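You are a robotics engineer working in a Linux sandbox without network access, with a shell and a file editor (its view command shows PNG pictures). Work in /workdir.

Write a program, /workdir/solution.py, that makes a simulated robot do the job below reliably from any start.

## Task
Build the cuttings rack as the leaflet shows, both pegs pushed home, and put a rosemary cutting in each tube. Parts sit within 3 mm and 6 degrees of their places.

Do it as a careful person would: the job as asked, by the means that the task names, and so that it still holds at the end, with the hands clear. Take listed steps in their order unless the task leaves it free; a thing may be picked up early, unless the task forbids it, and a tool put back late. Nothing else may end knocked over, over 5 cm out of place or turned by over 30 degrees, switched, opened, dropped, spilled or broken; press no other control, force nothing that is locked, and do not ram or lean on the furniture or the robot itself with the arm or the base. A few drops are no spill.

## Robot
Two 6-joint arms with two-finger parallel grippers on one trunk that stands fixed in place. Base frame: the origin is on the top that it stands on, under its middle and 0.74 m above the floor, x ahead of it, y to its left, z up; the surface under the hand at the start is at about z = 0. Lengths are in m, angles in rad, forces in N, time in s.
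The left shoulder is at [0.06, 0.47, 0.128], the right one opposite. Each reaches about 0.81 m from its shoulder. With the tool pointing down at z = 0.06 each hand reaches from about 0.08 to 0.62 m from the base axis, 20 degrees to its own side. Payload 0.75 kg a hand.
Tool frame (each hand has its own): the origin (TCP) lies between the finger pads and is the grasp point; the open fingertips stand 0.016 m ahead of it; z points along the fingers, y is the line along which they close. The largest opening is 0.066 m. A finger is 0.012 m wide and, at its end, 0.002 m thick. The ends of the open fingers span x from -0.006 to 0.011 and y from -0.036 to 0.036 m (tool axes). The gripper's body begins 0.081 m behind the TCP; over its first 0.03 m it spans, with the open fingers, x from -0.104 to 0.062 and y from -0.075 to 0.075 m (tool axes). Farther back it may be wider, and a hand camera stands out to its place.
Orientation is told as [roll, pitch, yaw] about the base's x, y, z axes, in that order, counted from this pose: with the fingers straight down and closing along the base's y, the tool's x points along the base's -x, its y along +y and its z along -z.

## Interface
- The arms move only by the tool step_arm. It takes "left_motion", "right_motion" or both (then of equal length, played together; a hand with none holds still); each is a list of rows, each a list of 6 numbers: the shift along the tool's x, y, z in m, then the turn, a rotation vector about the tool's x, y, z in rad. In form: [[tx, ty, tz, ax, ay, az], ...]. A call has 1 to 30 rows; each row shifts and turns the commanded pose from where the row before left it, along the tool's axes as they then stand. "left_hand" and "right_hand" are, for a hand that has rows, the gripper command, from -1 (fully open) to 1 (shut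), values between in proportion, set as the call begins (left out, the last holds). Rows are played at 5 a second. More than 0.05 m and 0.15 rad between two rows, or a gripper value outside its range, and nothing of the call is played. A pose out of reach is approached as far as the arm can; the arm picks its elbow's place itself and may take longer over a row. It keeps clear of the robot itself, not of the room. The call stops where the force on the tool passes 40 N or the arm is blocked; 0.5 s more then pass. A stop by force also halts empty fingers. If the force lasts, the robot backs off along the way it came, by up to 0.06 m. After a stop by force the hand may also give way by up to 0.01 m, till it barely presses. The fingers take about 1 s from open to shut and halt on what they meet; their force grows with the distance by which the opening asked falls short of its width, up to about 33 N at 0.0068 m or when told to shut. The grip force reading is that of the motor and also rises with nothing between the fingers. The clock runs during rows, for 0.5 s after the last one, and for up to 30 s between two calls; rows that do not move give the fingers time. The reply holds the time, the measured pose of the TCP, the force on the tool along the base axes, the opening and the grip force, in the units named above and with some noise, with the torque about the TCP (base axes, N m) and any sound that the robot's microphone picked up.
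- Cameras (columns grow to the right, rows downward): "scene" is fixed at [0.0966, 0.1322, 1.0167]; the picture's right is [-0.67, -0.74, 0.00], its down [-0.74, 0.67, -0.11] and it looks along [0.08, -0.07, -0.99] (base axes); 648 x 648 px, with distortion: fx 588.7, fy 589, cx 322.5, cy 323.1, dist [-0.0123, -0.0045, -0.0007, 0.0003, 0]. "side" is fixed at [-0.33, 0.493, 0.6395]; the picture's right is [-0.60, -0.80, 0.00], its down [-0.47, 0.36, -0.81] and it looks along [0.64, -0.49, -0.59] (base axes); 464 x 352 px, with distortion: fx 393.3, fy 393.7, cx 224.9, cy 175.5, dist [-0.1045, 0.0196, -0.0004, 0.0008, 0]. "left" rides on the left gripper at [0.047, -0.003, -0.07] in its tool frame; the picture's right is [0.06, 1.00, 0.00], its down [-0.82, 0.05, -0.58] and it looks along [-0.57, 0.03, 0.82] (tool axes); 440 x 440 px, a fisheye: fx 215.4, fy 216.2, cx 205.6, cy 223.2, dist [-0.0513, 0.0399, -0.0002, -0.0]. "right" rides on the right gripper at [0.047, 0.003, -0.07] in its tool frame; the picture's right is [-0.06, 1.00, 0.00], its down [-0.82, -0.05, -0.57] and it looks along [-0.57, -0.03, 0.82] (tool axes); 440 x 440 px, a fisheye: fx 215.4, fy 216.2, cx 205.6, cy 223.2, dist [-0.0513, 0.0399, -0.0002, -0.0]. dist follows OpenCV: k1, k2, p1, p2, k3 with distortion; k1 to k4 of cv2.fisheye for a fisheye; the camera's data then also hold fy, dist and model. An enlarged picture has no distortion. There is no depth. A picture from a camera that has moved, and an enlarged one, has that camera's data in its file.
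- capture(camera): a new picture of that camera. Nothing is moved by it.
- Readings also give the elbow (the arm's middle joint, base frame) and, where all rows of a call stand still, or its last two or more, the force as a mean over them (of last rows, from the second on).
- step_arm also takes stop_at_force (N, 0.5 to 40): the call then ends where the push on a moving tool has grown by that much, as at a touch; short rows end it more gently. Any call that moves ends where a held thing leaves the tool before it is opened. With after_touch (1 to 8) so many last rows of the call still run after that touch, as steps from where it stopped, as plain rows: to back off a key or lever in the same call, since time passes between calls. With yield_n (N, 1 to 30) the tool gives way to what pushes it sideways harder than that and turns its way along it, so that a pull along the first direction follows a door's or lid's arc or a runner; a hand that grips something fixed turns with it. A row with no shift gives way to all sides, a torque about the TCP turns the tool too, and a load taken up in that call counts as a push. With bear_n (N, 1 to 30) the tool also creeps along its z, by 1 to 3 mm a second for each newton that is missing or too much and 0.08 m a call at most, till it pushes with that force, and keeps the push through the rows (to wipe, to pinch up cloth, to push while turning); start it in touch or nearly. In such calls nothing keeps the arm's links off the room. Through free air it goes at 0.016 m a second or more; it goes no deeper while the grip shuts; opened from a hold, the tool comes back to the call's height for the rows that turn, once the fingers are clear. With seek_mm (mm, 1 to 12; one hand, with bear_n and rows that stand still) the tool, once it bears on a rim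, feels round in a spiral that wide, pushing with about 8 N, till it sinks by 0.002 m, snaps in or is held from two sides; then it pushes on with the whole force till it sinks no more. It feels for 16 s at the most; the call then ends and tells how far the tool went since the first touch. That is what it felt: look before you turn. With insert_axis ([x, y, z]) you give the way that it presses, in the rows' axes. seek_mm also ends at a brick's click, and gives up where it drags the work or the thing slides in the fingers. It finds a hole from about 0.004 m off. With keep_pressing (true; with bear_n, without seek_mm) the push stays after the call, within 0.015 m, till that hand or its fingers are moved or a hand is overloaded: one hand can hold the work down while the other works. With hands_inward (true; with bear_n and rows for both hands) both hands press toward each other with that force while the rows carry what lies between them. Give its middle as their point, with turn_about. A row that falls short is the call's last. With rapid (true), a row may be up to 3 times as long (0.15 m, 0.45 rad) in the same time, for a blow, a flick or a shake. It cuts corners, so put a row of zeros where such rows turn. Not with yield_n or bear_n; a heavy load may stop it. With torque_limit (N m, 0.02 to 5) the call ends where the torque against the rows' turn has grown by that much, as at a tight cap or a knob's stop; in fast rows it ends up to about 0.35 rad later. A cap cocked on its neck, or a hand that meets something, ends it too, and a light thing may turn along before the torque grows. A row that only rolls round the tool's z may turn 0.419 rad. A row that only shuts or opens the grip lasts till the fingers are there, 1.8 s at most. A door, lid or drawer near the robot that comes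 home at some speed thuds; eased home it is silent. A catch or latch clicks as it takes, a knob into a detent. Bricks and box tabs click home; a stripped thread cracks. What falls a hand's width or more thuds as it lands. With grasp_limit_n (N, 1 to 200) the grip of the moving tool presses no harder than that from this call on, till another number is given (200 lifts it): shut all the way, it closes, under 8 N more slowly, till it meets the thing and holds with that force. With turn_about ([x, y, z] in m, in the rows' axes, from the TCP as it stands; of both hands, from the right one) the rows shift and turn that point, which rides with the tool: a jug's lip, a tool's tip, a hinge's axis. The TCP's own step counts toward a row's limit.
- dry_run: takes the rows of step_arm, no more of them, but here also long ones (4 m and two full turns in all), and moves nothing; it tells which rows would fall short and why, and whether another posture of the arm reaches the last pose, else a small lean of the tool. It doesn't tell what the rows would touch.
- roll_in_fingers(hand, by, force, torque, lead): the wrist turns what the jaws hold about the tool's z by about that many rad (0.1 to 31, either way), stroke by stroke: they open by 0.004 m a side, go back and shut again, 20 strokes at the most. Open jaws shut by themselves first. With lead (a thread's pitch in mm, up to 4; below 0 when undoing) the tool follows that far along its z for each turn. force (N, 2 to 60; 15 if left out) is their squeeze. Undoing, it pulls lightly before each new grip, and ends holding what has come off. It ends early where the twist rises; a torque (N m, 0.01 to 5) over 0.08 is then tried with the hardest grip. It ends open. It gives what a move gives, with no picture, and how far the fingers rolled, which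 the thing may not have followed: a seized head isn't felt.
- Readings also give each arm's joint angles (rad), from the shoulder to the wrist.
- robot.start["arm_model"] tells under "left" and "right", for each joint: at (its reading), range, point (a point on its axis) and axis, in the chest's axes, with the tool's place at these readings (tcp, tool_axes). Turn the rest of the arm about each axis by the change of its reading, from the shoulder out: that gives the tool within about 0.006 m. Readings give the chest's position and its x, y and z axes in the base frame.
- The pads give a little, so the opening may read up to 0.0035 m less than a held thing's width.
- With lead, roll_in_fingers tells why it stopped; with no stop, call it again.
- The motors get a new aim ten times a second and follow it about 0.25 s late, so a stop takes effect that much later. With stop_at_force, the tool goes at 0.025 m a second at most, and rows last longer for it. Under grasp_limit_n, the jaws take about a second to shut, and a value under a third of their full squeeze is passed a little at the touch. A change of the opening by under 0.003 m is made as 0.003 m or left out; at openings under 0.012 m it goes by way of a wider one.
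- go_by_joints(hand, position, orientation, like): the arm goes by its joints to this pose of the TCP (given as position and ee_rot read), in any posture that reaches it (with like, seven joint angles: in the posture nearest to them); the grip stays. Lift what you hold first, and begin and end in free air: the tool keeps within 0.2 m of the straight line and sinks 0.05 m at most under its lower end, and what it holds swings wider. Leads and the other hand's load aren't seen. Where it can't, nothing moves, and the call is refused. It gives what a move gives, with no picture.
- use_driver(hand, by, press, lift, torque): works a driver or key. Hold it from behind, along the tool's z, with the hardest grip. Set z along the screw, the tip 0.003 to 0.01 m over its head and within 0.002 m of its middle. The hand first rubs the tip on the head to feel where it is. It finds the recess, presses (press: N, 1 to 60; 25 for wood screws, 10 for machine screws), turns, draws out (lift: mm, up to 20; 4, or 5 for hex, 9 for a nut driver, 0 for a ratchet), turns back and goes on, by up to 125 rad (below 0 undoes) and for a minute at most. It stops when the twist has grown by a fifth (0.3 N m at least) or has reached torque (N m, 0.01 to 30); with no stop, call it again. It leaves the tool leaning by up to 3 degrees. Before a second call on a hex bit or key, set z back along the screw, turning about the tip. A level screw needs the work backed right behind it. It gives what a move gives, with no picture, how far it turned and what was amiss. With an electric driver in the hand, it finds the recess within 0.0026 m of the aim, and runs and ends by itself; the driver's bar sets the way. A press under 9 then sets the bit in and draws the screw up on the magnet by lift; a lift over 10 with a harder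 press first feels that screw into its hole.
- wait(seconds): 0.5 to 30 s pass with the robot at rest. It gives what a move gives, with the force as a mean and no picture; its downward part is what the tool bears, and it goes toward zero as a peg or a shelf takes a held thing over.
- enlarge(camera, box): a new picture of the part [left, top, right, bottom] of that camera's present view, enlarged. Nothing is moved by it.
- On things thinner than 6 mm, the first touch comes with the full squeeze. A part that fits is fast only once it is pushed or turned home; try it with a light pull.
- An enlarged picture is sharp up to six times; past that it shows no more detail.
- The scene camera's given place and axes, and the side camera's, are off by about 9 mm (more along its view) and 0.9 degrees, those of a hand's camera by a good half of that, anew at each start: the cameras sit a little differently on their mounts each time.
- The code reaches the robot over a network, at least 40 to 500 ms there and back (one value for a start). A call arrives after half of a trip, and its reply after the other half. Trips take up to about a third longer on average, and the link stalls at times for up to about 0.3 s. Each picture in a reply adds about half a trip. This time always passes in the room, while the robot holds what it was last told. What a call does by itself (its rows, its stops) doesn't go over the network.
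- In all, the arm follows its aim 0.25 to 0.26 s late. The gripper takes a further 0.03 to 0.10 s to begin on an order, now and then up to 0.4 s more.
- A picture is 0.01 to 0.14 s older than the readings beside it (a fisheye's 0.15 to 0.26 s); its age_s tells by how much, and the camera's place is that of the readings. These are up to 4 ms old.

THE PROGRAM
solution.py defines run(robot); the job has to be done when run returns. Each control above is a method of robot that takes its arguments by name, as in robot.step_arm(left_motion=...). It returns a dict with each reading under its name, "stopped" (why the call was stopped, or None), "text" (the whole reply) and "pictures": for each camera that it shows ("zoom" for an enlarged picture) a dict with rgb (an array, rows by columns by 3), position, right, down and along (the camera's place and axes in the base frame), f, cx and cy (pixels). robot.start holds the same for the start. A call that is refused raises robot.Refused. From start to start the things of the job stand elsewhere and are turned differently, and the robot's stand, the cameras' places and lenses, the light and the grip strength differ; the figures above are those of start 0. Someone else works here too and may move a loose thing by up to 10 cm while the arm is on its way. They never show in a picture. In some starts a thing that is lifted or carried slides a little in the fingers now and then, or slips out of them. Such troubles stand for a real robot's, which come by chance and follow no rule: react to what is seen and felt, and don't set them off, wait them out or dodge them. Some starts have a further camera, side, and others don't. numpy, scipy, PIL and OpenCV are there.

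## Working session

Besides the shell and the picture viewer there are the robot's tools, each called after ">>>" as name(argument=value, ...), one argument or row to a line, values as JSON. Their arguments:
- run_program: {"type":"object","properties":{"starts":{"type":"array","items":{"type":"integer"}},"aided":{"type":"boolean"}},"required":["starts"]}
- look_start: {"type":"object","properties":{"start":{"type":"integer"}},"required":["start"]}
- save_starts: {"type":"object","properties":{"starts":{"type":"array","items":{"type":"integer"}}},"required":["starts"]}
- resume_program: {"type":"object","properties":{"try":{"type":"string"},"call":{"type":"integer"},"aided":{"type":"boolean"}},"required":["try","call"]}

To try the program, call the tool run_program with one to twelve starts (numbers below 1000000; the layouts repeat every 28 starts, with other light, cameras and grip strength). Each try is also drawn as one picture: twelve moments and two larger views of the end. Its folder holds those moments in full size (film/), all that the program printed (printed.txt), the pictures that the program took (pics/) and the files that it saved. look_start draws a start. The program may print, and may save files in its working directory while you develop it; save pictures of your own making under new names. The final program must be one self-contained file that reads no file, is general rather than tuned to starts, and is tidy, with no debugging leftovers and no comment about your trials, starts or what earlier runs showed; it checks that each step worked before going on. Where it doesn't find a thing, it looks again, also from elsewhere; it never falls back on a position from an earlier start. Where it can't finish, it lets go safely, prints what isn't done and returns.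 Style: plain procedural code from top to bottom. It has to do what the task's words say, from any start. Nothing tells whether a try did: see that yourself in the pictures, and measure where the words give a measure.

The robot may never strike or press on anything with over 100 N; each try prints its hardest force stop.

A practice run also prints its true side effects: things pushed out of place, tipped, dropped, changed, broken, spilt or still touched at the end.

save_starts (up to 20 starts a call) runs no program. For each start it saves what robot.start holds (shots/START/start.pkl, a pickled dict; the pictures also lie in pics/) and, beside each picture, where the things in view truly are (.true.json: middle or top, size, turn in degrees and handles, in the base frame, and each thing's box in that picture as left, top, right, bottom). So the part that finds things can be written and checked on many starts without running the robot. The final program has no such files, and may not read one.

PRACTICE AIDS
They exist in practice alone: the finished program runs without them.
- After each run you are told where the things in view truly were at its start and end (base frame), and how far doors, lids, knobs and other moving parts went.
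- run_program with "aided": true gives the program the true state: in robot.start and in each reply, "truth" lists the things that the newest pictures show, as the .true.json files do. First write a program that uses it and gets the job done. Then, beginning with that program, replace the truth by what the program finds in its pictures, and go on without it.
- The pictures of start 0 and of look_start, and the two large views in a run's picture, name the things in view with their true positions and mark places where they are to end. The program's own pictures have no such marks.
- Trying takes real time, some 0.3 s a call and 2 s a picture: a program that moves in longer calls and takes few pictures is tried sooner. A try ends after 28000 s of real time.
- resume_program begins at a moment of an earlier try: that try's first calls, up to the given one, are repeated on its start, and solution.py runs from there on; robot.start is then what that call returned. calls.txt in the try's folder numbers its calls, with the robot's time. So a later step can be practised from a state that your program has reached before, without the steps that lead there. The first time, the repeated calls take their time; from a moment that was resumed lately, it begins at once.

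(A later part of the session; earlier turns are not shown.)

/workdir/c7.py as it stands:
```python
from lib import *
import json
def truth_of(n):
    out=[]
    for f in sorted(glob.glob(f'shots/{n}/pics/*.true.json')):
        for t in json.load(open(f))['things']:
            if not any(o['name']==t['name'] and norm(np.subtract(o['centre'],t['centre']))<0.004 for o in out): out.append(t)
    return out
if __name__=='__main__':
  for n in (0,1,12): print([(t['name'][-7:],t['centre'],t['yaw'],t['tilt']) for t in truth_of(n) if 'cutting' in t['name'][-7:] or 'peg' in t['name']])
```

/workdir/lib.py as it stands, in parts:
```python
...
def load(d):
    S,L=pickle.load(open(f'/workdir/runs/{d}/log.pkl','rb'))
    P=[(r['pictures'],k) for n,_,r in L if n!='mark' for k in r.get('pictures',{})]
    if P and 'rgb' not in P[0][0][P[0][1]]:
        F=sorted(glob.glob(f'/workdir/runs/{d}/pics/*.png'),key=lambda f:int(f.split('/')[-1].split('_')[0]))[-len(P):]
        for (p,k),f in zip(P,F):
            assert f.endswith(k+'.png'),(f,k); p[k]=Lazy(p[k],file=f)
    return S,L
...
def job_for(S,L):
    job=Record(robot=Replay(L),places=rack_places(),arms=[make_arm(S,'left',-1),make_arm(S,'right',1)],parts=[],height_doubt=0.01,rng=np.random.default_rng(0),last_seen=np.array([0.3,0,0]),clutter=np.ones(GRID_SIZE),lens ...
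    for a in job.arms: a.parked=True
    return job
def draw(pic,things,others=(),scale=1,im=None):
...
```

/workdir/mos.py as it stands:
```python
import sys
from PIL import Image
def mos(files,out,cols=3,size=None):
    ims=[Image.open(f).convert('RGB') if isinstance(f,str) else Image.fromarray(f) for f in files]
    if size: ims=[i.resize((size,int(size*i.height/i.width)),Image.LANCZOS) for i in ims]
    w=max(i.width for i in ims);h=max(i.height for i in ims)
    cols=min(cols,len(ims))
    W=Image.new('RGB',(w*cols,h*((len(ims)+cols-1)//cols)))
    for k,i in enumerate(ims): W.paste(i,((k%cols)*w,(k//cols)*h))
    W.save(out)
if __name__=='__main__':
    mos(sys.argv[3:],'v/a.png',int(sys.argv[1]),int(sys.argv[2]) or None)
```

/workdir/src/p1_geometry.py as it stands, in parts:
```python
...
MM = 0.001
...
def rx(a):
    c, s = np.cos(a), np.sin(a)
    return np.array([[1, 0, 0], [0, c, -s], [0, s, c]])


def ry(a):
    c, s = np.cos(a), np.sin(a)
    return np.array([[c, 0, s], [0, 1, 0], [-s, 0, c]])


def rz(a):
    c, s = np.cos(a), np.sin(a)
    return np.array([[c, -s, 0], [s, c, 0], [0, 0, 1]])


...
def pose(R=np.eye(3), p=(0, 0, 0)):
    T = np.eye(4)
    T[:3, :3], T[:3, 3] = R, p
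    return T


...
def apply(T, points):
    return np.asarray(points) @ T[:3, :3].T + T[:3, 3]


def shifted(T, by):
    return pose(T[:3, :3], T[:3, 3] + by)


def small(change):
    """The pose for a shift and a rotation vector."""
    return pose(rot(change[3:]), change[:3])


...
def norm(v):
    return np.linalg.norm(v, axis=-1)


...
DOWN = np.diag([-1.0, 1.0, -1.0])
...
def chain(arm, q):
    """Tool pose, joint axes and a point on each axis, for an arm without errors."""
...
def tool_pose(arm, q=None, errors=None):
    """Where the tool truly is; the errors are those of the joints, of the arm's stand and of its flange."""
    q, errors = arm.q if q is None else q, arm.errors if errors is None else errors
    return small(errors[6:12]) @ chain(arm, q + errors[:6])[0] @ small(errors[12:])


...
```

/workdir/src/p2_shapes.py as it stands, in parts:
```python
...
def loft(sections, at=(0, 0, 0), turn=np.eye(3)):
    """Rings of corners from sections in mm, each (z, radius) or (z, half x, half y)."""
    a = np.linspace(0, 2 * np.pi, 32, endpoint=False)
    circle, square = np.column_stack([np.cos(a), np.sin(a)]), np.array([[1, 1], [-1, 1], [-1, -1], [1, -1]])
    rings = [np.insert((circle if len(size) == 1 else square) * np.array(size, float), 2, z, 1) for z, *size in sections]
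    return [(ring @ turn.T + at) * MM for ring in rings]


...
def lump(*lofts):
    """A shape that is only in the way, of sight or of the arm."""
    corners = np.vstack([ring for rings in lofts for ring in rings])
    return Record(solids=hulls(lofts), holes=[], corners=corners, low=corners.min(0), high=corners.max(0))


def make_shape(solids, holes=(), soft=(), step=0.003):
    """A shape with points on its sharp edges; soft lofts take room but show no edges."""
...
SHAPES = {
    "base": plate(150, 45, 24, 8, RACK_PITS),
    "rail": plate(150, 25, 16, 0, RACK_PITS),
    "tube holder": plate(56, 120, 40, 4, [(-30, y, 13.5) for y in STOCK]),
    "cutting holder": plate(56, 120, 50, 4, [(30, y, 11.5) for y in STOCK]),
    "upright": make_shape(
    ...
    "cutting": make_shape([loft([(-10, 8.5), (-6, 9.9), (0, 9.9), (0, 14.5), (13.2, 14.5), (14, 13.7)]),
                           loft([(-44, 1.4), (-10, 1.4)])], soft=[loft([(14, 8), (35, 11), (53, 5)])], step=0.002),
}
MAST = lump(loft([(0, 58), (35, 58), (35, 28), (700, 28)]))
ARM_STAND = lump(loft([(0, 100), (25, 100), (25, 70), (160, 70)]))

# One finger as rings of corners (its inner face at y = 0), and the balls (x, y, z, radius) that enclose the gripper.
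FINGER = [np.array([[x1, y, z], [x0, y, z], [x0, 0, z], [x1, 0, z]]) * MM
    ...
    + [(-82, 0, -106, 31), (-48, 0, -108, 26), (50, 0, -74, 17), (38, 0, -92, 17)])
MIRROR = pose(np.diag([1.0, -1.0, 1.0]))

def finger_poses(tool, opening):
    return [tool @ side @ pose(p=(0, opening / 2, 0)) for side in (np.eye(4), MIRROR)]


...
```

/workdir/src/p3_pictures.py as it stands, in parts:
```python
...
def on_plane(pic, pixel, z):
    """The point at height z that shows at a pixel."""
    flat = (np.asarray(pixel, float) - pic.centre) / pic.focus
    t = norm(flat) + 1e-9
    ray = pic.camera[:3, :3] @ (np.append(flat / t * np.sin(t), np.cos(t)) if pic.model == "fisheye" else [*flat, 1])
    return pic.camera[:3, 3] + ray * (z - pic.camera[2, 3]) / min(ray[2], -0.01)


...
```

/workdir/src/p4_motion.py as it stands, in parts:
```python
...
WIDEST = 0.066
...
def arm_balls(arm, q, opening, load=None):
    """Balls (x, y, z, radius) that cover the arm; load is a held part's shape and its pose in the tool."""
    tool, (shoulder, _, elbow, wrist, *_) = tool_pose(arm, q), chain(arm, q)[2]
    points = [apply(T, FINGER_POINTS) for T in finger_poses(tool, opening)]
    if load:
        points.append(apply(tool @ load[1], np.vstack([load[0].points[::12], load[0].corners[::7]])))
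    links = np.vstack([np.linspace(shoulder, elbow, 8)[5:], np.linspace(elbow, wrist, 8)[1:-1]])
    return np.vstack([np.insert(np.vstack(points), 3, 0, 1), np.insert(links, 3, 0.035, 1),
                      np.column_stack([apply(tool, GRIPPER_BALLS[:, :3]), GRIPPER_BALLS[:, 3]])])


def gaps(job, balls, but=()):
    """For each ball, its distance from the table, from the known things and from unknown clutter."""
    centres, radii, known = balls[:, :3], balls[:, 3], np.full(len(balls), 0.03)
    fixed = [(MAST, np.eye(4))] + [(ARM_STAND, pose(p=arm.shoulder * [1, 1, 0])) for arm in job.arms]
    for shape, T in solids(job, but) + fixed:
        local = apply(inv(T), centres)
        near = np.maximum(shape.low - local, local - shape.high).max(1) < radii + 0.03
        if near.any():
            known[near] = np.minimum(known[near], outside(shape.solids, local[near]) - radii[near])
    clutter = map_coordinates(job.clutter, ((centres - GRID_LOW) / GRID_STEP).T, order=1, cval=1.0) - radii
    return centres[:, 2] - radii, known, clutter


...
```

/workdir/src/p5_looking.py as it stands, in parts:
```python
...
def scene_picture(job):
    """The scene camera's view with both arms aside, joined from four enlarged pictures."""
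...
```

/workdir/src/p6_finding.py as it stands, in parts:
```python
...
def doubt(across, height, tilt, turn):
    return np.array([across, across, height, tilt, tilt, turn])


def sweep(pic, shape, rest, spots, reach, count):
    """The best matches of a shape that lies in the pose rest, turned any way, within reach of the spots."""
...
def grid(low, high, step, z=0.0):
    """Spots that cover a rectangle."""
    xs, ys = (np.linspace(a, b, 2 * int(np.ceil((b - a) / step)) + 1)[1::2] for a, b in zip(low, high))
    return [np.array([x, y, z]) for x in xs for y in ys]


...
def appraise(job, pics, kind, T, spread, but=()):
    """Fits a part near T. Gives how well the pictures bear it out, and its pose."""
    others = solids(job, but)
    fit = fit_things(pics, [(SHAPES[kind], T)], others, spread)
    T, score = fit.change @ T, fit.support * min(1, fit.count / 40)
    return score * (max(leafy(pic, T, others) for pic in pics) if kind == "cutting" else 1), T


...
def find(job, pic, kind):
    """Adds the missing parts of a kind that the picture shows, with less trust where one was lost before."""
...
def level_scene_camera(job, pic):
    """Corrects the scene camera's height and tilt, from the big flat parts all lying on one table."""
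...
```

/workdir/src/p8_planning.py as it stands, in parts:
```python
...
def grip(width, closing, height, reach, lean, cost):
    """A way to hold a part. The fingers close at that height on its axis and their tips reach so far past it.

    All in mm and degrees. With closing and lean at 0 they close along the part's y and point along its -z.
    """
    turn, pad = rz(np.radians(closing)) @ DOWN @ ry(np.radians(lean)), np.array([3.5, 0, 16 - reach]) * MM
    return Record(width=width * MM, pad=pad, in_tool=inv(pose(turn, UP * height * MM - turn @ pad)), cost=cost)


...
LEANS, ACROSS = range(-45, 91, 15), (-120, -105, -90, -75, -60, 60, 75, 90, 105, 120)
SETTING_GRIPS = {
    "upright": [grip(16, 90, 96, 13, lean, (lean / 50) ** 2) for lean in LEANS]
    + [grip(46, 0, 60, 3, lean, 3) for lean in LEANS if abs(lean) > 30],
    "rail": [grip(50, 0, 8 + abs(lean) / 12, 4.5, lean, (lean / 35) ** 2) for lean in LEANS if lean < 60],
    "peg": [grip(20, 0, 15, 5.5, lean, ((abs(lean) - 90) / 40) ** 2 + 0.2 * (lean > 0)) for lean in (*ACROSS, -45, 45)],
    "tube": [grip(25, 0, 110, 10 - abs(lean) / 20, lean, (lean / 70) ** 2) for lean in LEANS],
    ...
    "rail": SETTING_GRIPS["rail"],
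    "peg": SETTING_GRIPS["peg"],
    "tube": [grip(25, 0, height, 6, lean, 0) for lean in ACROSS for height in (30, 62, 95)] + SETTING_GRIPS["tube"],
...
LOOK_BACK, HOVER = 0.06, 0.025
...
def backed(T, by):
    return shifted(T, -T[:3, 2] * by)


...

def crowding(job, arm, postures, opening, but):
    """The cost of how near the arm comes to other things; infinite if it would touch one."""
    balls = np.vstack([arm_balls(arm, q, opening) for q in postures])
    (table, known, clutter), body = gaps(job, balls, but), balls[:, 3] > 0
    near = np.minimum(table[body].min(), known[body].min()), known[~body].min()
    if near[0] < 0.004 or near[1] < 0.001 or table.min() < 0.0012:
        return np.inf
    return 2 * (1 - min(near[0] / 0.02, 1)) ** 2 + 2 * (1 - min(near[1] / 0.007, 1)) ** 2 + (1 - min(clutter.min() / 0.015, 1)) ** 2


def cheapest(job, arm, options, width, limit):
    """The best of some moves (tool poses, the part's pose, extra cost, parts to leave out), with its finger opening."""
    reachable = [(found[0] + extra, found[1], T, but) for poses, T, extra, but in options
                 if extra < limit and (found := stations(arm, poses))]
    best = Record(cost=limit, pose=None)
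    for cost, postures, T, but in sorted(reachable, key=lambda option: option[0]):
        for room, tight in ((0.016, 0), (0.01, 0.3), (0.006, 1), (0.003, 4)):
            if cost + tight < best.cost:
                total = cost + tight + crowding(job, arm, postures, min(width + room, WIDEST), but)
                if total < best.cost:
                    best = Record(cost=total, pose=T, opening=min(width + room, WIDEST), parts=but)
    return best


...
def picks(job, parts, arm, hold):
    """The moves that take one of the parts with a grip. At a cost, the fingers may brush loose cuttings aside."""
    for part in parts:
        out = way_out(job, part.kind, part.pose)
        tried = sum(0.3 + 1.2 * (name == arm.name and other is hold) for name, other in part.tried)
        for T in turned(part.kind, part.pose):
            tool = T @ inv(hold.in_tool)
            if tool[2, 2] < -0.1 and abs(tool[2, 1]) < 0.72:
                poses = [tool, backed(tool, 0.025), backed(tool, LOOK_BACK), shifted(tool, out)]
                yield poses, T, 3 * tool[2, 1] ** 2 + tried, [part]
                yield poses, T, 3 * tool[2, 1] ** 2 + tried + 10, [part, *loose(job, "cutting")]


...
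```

View /workdir/v/a.png

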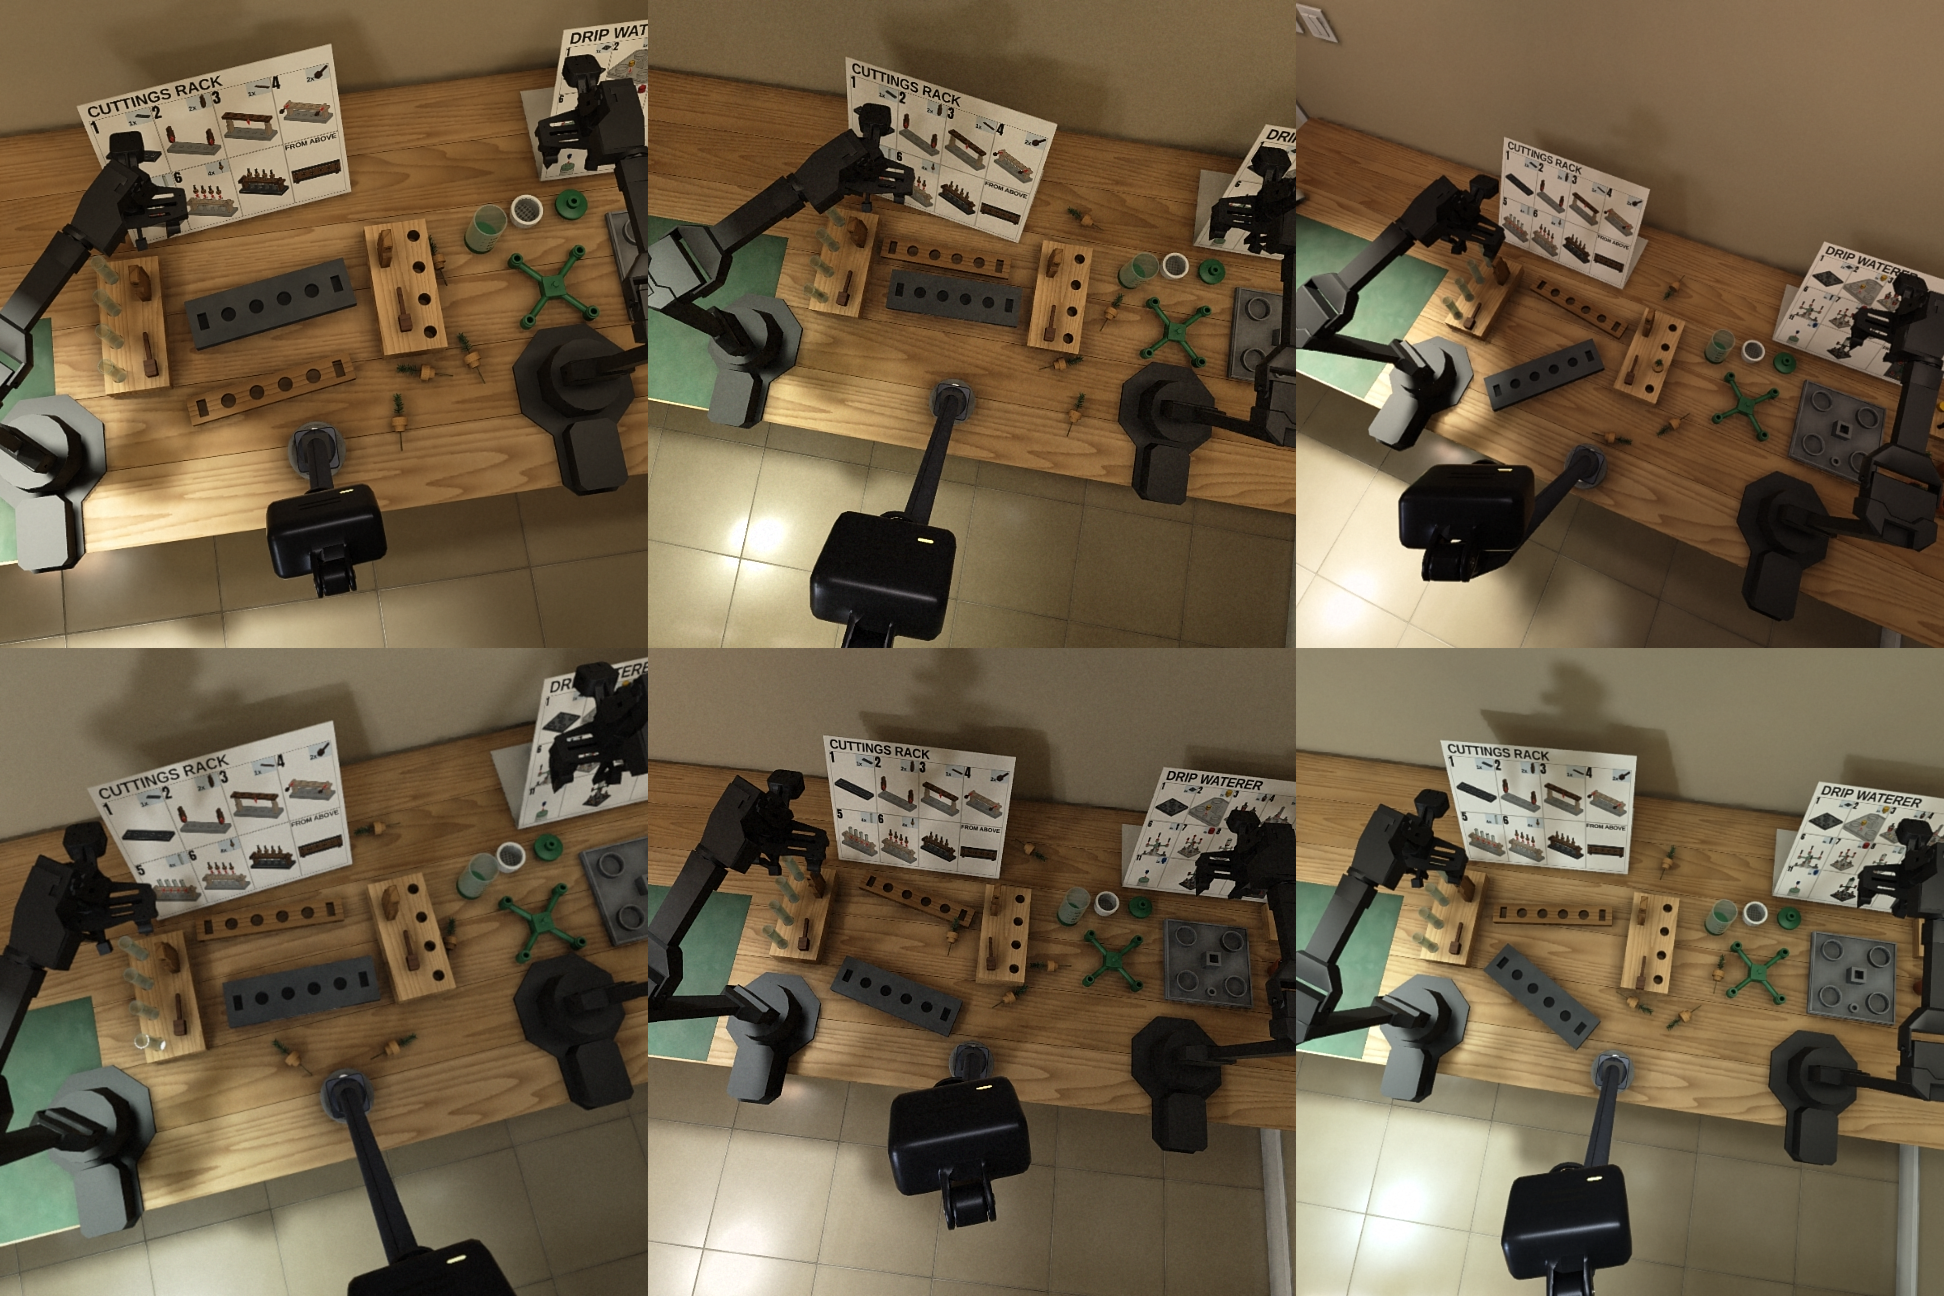

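```bash
cd /workdir; rm -rf src_bak3; cp -r src src_bak3; python - <<'E'
import re
def sub(f,a,b,n=1):
    s=open(f).read(); assert s.count(a)>=1,(f,a); open(f,'w').write(s.replace(a,b) if n==0 else s.replace(a,b,n))
f='src/p2_shapes.py'
sub(f,'''soft=[loft([(14, 8), (35, 11), (53, 5)])], step=0.002),
}''','''soft=[loft([(14, 8), (35, 11), (53, 5)])], step=0.002),
    "leaflet": make_shape([loft([(0, 210, 96.5), (265, 210, 1)])]),
    "tank": make_shape([loft([(0, 29.5), (100, 29.5)])], [loft([(3, 27.5), (100, 27.5), (101, 27.5)])]),
}''')
s=open(f).read(); a=s.index('# One finger as rings'); b=s.index('MIRROR =')
s=s[:a]+'''# One finger as rings of corners (its inner face at y = 0), and balls (x, y, z, radius) that enclose it and the gripper.
FINGER = [np.array([[x1, y, z], [x0, y, z], [x0, 0, z], [x1, 0, z]]) * MM
          for z, x0, x1, y in ((16, -2.5, 9.5, 2), (-16, -12.5, 14, 17), (-48, -26, 26, 27), (-76, -27, 27, 27))]
FINGER_SHAPE = lump(FINGER)
FINGER_RINGS = [a + share * (b - a) for a, b, count in zip(FINGER, FINGER[1:], (6, 3, 2)) for share in np.arange(count) / count]
FINGER_BALLS = np.array([(*point, max(0.0, -0.05 * point[2])) for ring in FINGER_RINGS for a, b in zip(ring, np.roll(ring, 1, 0))
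                         for point in np.linspace(a, b, int(norm(b - a) / 0.011) + 1, endpoint=False)])
GRIPPER_BALLS = MM * np.array(
    [(x, y, -89, 14) for x in (-8, 8) for y in range(-63, 64, 21)] + [(0, 0, z, 45) for z in (-130, -165, -200)]
    + [(-84, 0, -112, 31), (-48, 0, -110, 26), (50, 0, -80, 19), (36, 0, -96, 17)])
'''+s[b:]
open(f,'w').write(s)
f='src/p4_motion.py'
s=open(f).read(); a=s.index('    tool, (shoulder, _, elbow'); b=s.index('def gaps(')
s=s[:a]+'''    tool, joints = tool_pose(arm, q), apply(small(arm.errors[6:12]), chain(arm, q + arm.errors[:6])[2])
    sets = [(FINGER_BALLS, T) for T in finger_poses(tool, opening)] + [(GRIPPER_BALLS, tool)]
    if load:
        sets.append((np.insert(np.vstack([load[0].points[::12], load[0].corners[::7]]), 3, 0, 1), tool @ load[1]))
    links = np.vstack([np.linspace(joints[0], joints[2], 8)[5:], np.linspace(joints[2], joints[3], 8)[1:-1]])
    return np.vstack([np.column_stack([apply(T, balls[:, :3]), balls[:, 3]]) for balls, T in sets]
                     + [np.column_stack([links, [0.035] * 7 + [0.047] * 2])])


'''+s[b:]
open(f,'w').write(s)
f='src/p8_planning.py'
sub(f,'''    All in mm and degrees. With closing and lean at 0 they close along the part's y and point along its -z.
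    """
    turn, pad = rz(np.radians(closing)) @ DOWN @ ry(np.radians(lean)), np.array([3.5, 0, 16 - reach]) * MM''',
'''    All in mm and degrees. They close along one of the part's axes; along x or y and with no lean they point along its -z.
    """
    turn = {"x": rz(np.pi / 2), "y": np.eye(3), "z": rx(np.pi / 2)}[closing] @ DOWN @ ry(np.radians(lean))
    pad = np.array([3.5, 0, 16 - reach]) * MM''')
s=open(f).read()
s=re.sub(r'grip\(([\d.]+), 0, ',r'grip(\1, "y", ',s); s=re.sub(r'grip\(([\d.]+), 90, ',r'grip(\1, "x", ',s)
s=s.replace('''    "peg": SETTING_GRIPS["peg"],''','''    "peg": SETTING_GRIPS["peg"] + [grip(28, "z", 14, -5.5, lean, 0.5) for lean in (-30, -15, 0, 15, 30)],''')
s=s.replace('''    + [grip(19.8, "y", -8.5, 4, lean, 2) for lean in (-120, -105, 90, 105, 120)],''','''    + [grip(14, "z", 7, -10.2, 0, 1)],''')
s=s.replace('''[grip(29, "y", 7, 6.5, lean, ((abs(lean) - 45) / 60) ** 2) for lean in LEANS],''','''[grip(29, "y", 7, 6.5, lean, ((abs(lean) - 60) / 45) ** 2) for lean in (-60, -45, -30, 60, 75, 90)],''')
a=s.index('def crowding('); b=s.index('def cheapest(')
s=s[:a]+'''def crowding(job, arm, postures, opening, but):
    """The cost of how near the arm comes to other things, infinite at a touch. In the last posture the hand is wide open."""
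    balls = np.vstack([arm_balls(arm, q, WIDEST if q is postures[-1] else opening) for q in postures])
    (table, known, clutter), body = gaps(job, balls, but), balls[:, 3] > 0.01
    near = np.minimum(table[body].min(), known[body].min()), known[~body].min()
    if near[0] < 0.004 or near[1] < 0.001 or table.min() < 0.0012:
        return np.inf
    return np.maximum(0, 1 - np.array([*near, clutter.min()]) / [0.018, 0.007, 0.012]) ** 2 @ [4, 4, 3]


'''+s[b:]
s=s.replace("poses = [tool, backed(tool, 0.025), backed(tool, LOOK_BACK), shifted(tool, out)]","poses = [tool, backed(tool, 0.025), shifted(tool, out), backed(tool, LOOK_BACK)]")
open(f,'w').write(s)
E
cat > d2.py <<'E'
from lib import *
from c7 import truth_of
for d in sys.argv[1:]:
    S,L=load(d); job=job_for(S,L); pic=scene_picture(job); n=int(d.split('start')[1]); tr=truth_of(n)
    out=[]
    for kind,nm,spots,reach in (('leaflet','rack leaflet',grid((0.45,-0.25),(0.7,0.35),0.07),0.035),('tank','water tank',grid((0.25,-0.6),(0.5,-0.1),0.06),0.03)):
        t=time.time(); M=sweep(pic,SHAPES[kind],np.eye(4),spots,reach,6); t1=time.time()-t
        F=[appraise(job,[pic],kind,T,doubt(0.004,0.01,0.003,0.04)) for _,T in M]
        c=[t['centre'] for t in tr if t['name']==nm]
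        print(d,kind,'%.0fs'%t1,c,[(round(float(m[0]),2),round(float(s),2),(T[:2,3]*1000).round().astype(int).tolist()) for m,(s,T) in zip(M,F)][:4])
        out.append((SHAPES[kind],max(F,key=lambda f:f[0])[1]))
    cv2.imwrite('v/a.png',draw(pic,out)[...,::-1])
E
python d2.py 019_start2 019_start11
```

```text
019_start2 leaflet 2s [[0.611, 0.07, 0.133]] [(0.73, 0.37, [655, 81]), (0.73, 0.39, [659, 81]), (0.61, 0.32, [658, -124]), (0.61, 0.37, [669, -122])]
019_start2 tank 2s [[0.399, -0.305, 0.05]] [(0.76, 0.68, [396, -295]), (0.75, 0.68, [395, -295]), (0.75, 0.67, [396, -295]), (0.75, 0.68, [395, -295])]
019_start11 leaflet 2s [[0.553, 0.01, 0.133]] [(0.78, 0.37, [591, 33]), (0.76, 0.38, [591, 33]), (0.57, 0.29, [592, -80]), (0.56, 0.29, [591, -79])]
019_start11 tank 2s [[0.399, -0.405, 0.05]] [(0.58, 0.54, [395, -380]), (0.57, 0.54, [395, -380]), (0.57, 0.54, [395, -380]), (0.57, 0.54, [395, -380])]
```

View /workdir/v/a.png

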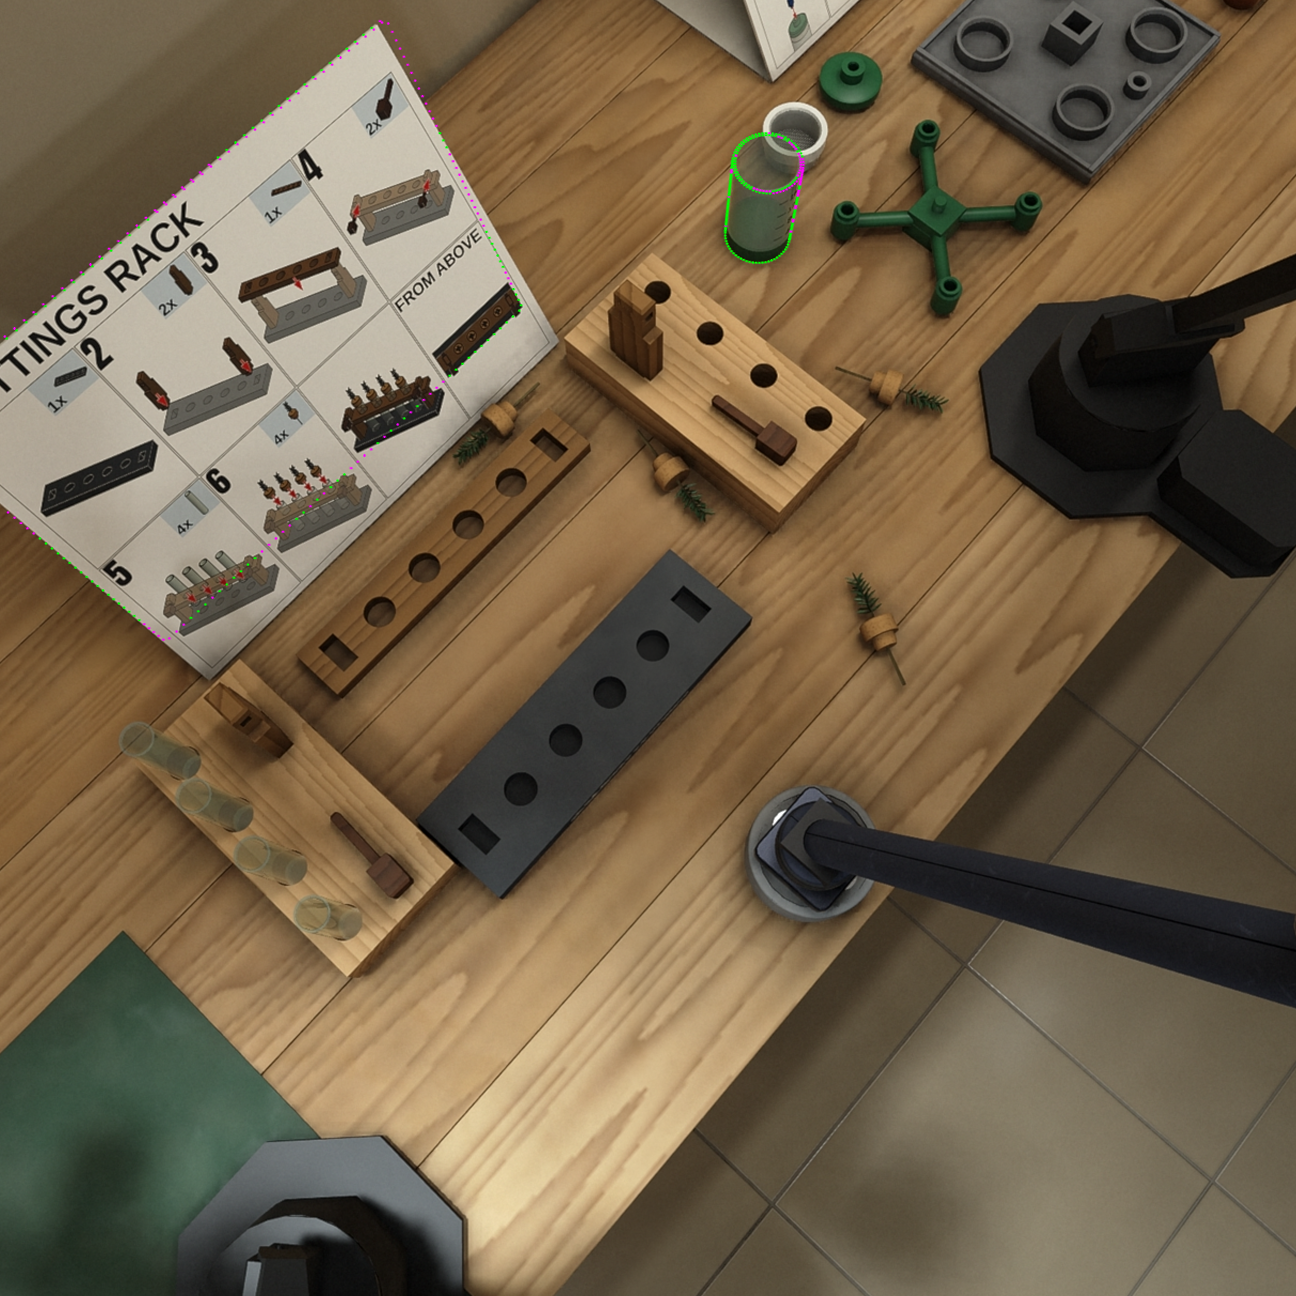

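```bash
cd /workdir; cat > d3.py <<'E'
from lib import *
S,L=load('019_start11'); job=job_for(S,L); pic=scene_picture(job)
for k in ('base','cutting holder','rail'): find(job,pic,k)
level_scene_camera(job,pic); print(job.parts[0].pose[:3,3],'true 0.201 0.036')
print(on_plane(pic,(557,343),0),on_plane(pic,(207,680),0),on_plane(pic,(380,25),0.265))
E
python d3.py; python - <<'E'
import sys; sys.path.insert(0,'/workdir')
from mos import mos
import glob
f=[g for n in (0,11,3,4,5,6,7,9,10,13) for g in glob.glob(f'/workdir/shots/{n}/pics/000_side.png')][:4]
mos(f,'/workdir/v/a.png',2,600)
E
```

```text
[0.209 0.051 0.   ] true 0.201 0.036
[ 0.471 -0.181  0.   ] [0.465 0.24  0.   ] [ 0.616 -0.18   0.265]
```

View /workdir/v/a.png

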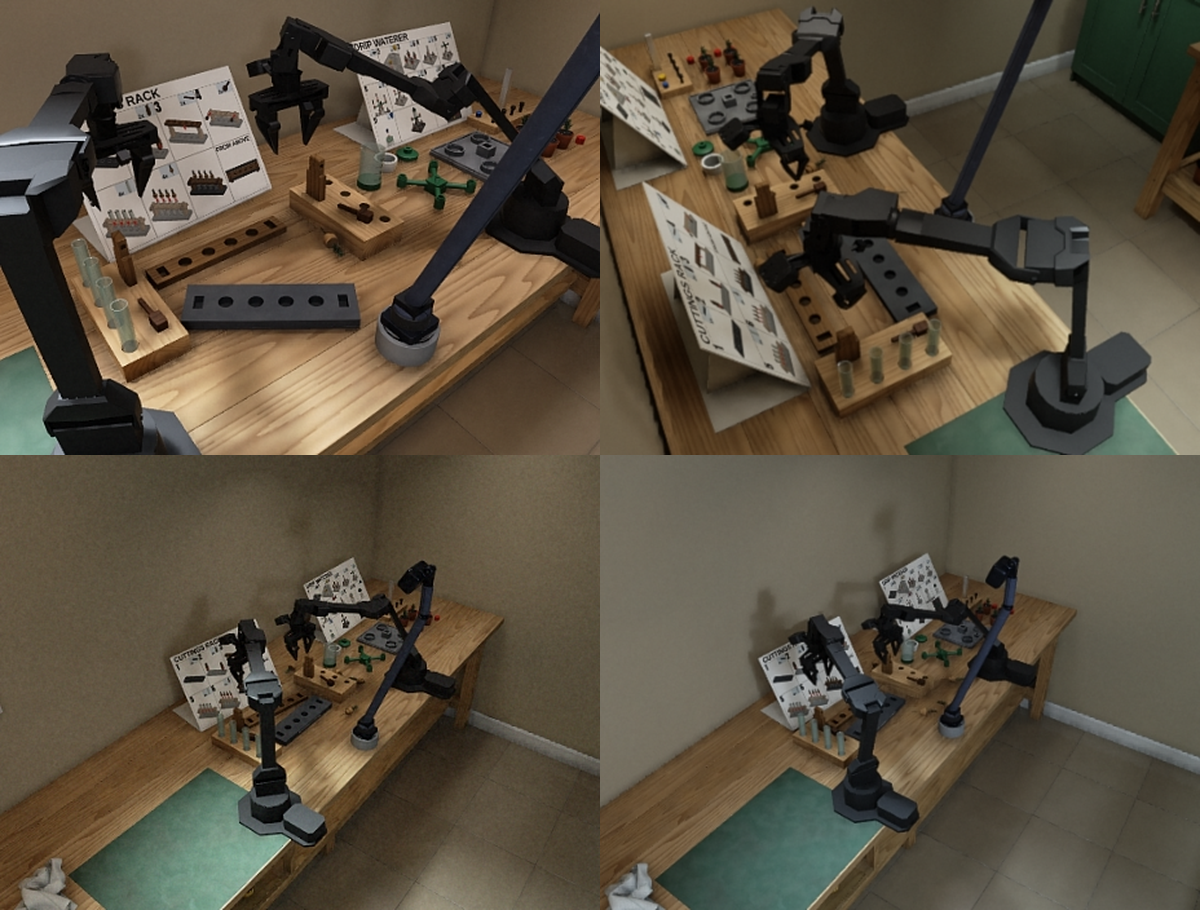

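```bash
cd /workdir; python - <<'E'
def sub(f,a,b,n=1):
    s=open(f).read(); assert s.count(a)>=1,(f,a); open(f,'w').write(s.replace(a,b) if n==0 else s.replace(a,b,n))
sub('src/p2_shapes.py','make_shape([loft([(0, 210, 96.5), (265, 210, 1)])])','make_shape([loft([(0, 210, 96.5), (265, 210, 1)], turn=np.array([[1, 0, 0], [0, 1, 0.183], [0, 0, 1]]))])')
E
ls runs | tr '\n' ' '; cat > d2.py <<'E'
from lib import *
from c7 import truth_of
for d in sys.argv[1:]:
    S,L=load(d); job=job_for(S,L); pic=scene_picture(job); n=int(d.split('start')[1]); tr=truth_of(n)
    out=[]
    for kind,nm,spots,reach in (('leaflet','rack leaflet',grid((0.45,-0.25),(0.7,0.35),0.07),0.035),('tank','water tank',grid((0.25,-0.6),(0.5,-0.1),0.06),0.03)):
        t=time.time(); M=sweep(pic,SHAPES[kind],np.eye(4),spots,reach,3 if kind=='leaflet' else 1); t1=time.time()-t
        F=[appraise(job,[pic],kind,T,doubt(0.004,0.01,0.003,0.04)) for _,T in M]
        c=[t['centre'][:2] for t in tr if t['name']==nm]
        print(d if kind=='leaflet' else '',kind[0],c,*[(round(float(m[0]),2),round(float(s),2),(T[:2,3]*1000).round().astype(int).tolist()) for m,(s,T) in zip(M,F)][:2],end=' ')
    print()
E
python d2.py $(ls runs | grep -E '^(019|008|016)_')
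```

```text
003_start4 004_start4 005_start4 006_start13 006_start4 006_start6 007_start13 008_start13 008_start14 008_start16 008_start20 008_start21 008_start25 009_start0 009_start1 010_start0 010_start1 011_start2 011_start3 012_start2 013_start2 013_start3 014_start2 015_start2 016_start2 016_start3 016_start4 016_start7 017_start7 018_start7 019_start11 019_start18 019_start2 019_start3 019_start8 019_start9 020_start3 Traceback (most recent call last):
  File "/workdir/d2.py", line 4, in <module>
    S,L=load(d); job=job_for(S,L); pic=scene_picture(job); n=int(d.split('start')[1]); tr=truth_of(n)
        ~~~~^^^
  File "/workdir/lib.py", line 10, in load
    S,L=pickle.load(open(f'/workdir/runs/{d}/log.pkl','rb'))
    ^^^
ValueError: too many values to unpack (expected 2)
```

```bash
cd /workdir; for d in $(ls runs); do python - $d <<'E' 2>/dev/null
import sys,pickle
d=sys.argv[1]
x=pickle.load(open(f'/workdir/runs/{d}/log.pkl','rb'))
if len(x)==2 and sum(e[0]=='enlarge' and e[1].get('camera')=='scene' for e in x[1])>=4: print(d,end=' ')
E
done; echo; python d2.py $(ls runs | grep -E '^(019|016|013|009)_'); du -sh runs; df -h /workdir | tail -1
```

```text
010_start0 010_start1 013_start2 013_start3 016_start2 016_start3 016_start4 016_start7 019_start11 019_start18 019_start2 019_start3 019_start8 019_start9 020_start3 
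1.4G	runs
/dev/vda        252G  3.5G   78G   5% /Traceback (most recent call last):
  File "/workdir/d2.py", line 4, in <module>
    S,L=load(d); job=job_for(S,L); pic=scene_picture(job); n=int(d.split('start')[1]); tr=truth_of(n)
                                       ~~~~~~~~~~~~~^^^^^
  File "/workdir/src/p5_looking.py", line 35, in scene_picture
    tile = make_picture(job.robot.enlarge(camera="scene", box=box)["pictures"]["zoom"])
                        ~~~~~~~~~~~~~~~~~^^^^^^^^^^^^^^^^^^^^^^^^^
  File "/workdir/lib.py", line 19, in enlarge
    def enlarge(s,**k): return next(s.it)[2]
                               ~~~~^^^^^^
StopIteration
```

```bash
cd /workdir; python d2.py $(ls runs | grep -E '^(019|016|010)_')
```

```text
010_start0 l [[0.598, 0.116]] (0.92, 0.67, [591, 141]) (0.69, 0.64, [580, 247])  t [[0.399, -0.305]] (0.69, 0.57, [394, -280]) 
010_start1 l [] (0.84, 0.68, [540, 92]) (0.7, 0.34, [632, 104])  t [] (0.74, 0.62, [341, -353]) 
016_start2 l [[0.611, 0.07]] (0.91, 0.66, [603, 83]) (0.63, 0.46, [618, -127])  t [[0.399, -0.305]] (0.76, 0.68, [396, -295]) 
016_start3 l [[0.58, 0.108]] (0.85, 0.62, [608, 106]) (0.56, 0.29, [712, 93])  t [[0.399, -0.355]] (0.73, 0.72, [427, -358]) 
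016_start4 l [[0.557, 0.135]] (0.81, 0.56, [563, 125]) (0.66, 0.47, [654, 118])  t [[0.399, -0.305]] (0.77, 0.72, [397, -314]) 
016_start7 l [[0.581, -0.114]] (0.91, 0.64, [583, -97]) (0.67, 0.34, [682, -95])  t [[0.399, -0.505]] (0.72, 0.71, [410, -492]) 
019_start11 l [[0.553, 0.01]] (0.89, 0.59, [551, 32]) (0.7, 0.73, [551, 240])  t [[0.399, -0.405]] (0.58, 0.54, [395, -380]) 
019_start18 l [] (0.82, 0.66, [548, 85]) (0.57, 0.31, [656, 81])  t [] (0.7, 0.7, [353, -358]) 
019_start2 l [[0.611, 0.07]] (0.91, 0.66, [603, 83]) (0.63, 0.45, [618, -124])  t [[0.399, -0.305]] (0.76, 0.68, [396, -295]) 
019_start3 l [[0.58, 0.108]] (0.85, 0.62, [608, 106]) (0.56, 0.27, [711, 93])  t [[0.399, -0.355]] (0.73, 0.72, [427, -358]) 
019_start8 l [] (0.86, 0.66, [525, 103]) (0.67, 0.43, [636, 87])  t [] (0.72, 0.79, [362, -360]) 
019_start9 l [[0.581, 0.033]] (0.88, 0.7, [588, 43]) (0.62, 0.57, [582, -71])  t [[0.399, -0.405]] (0.87, 0.45, [448, -490]) 
```

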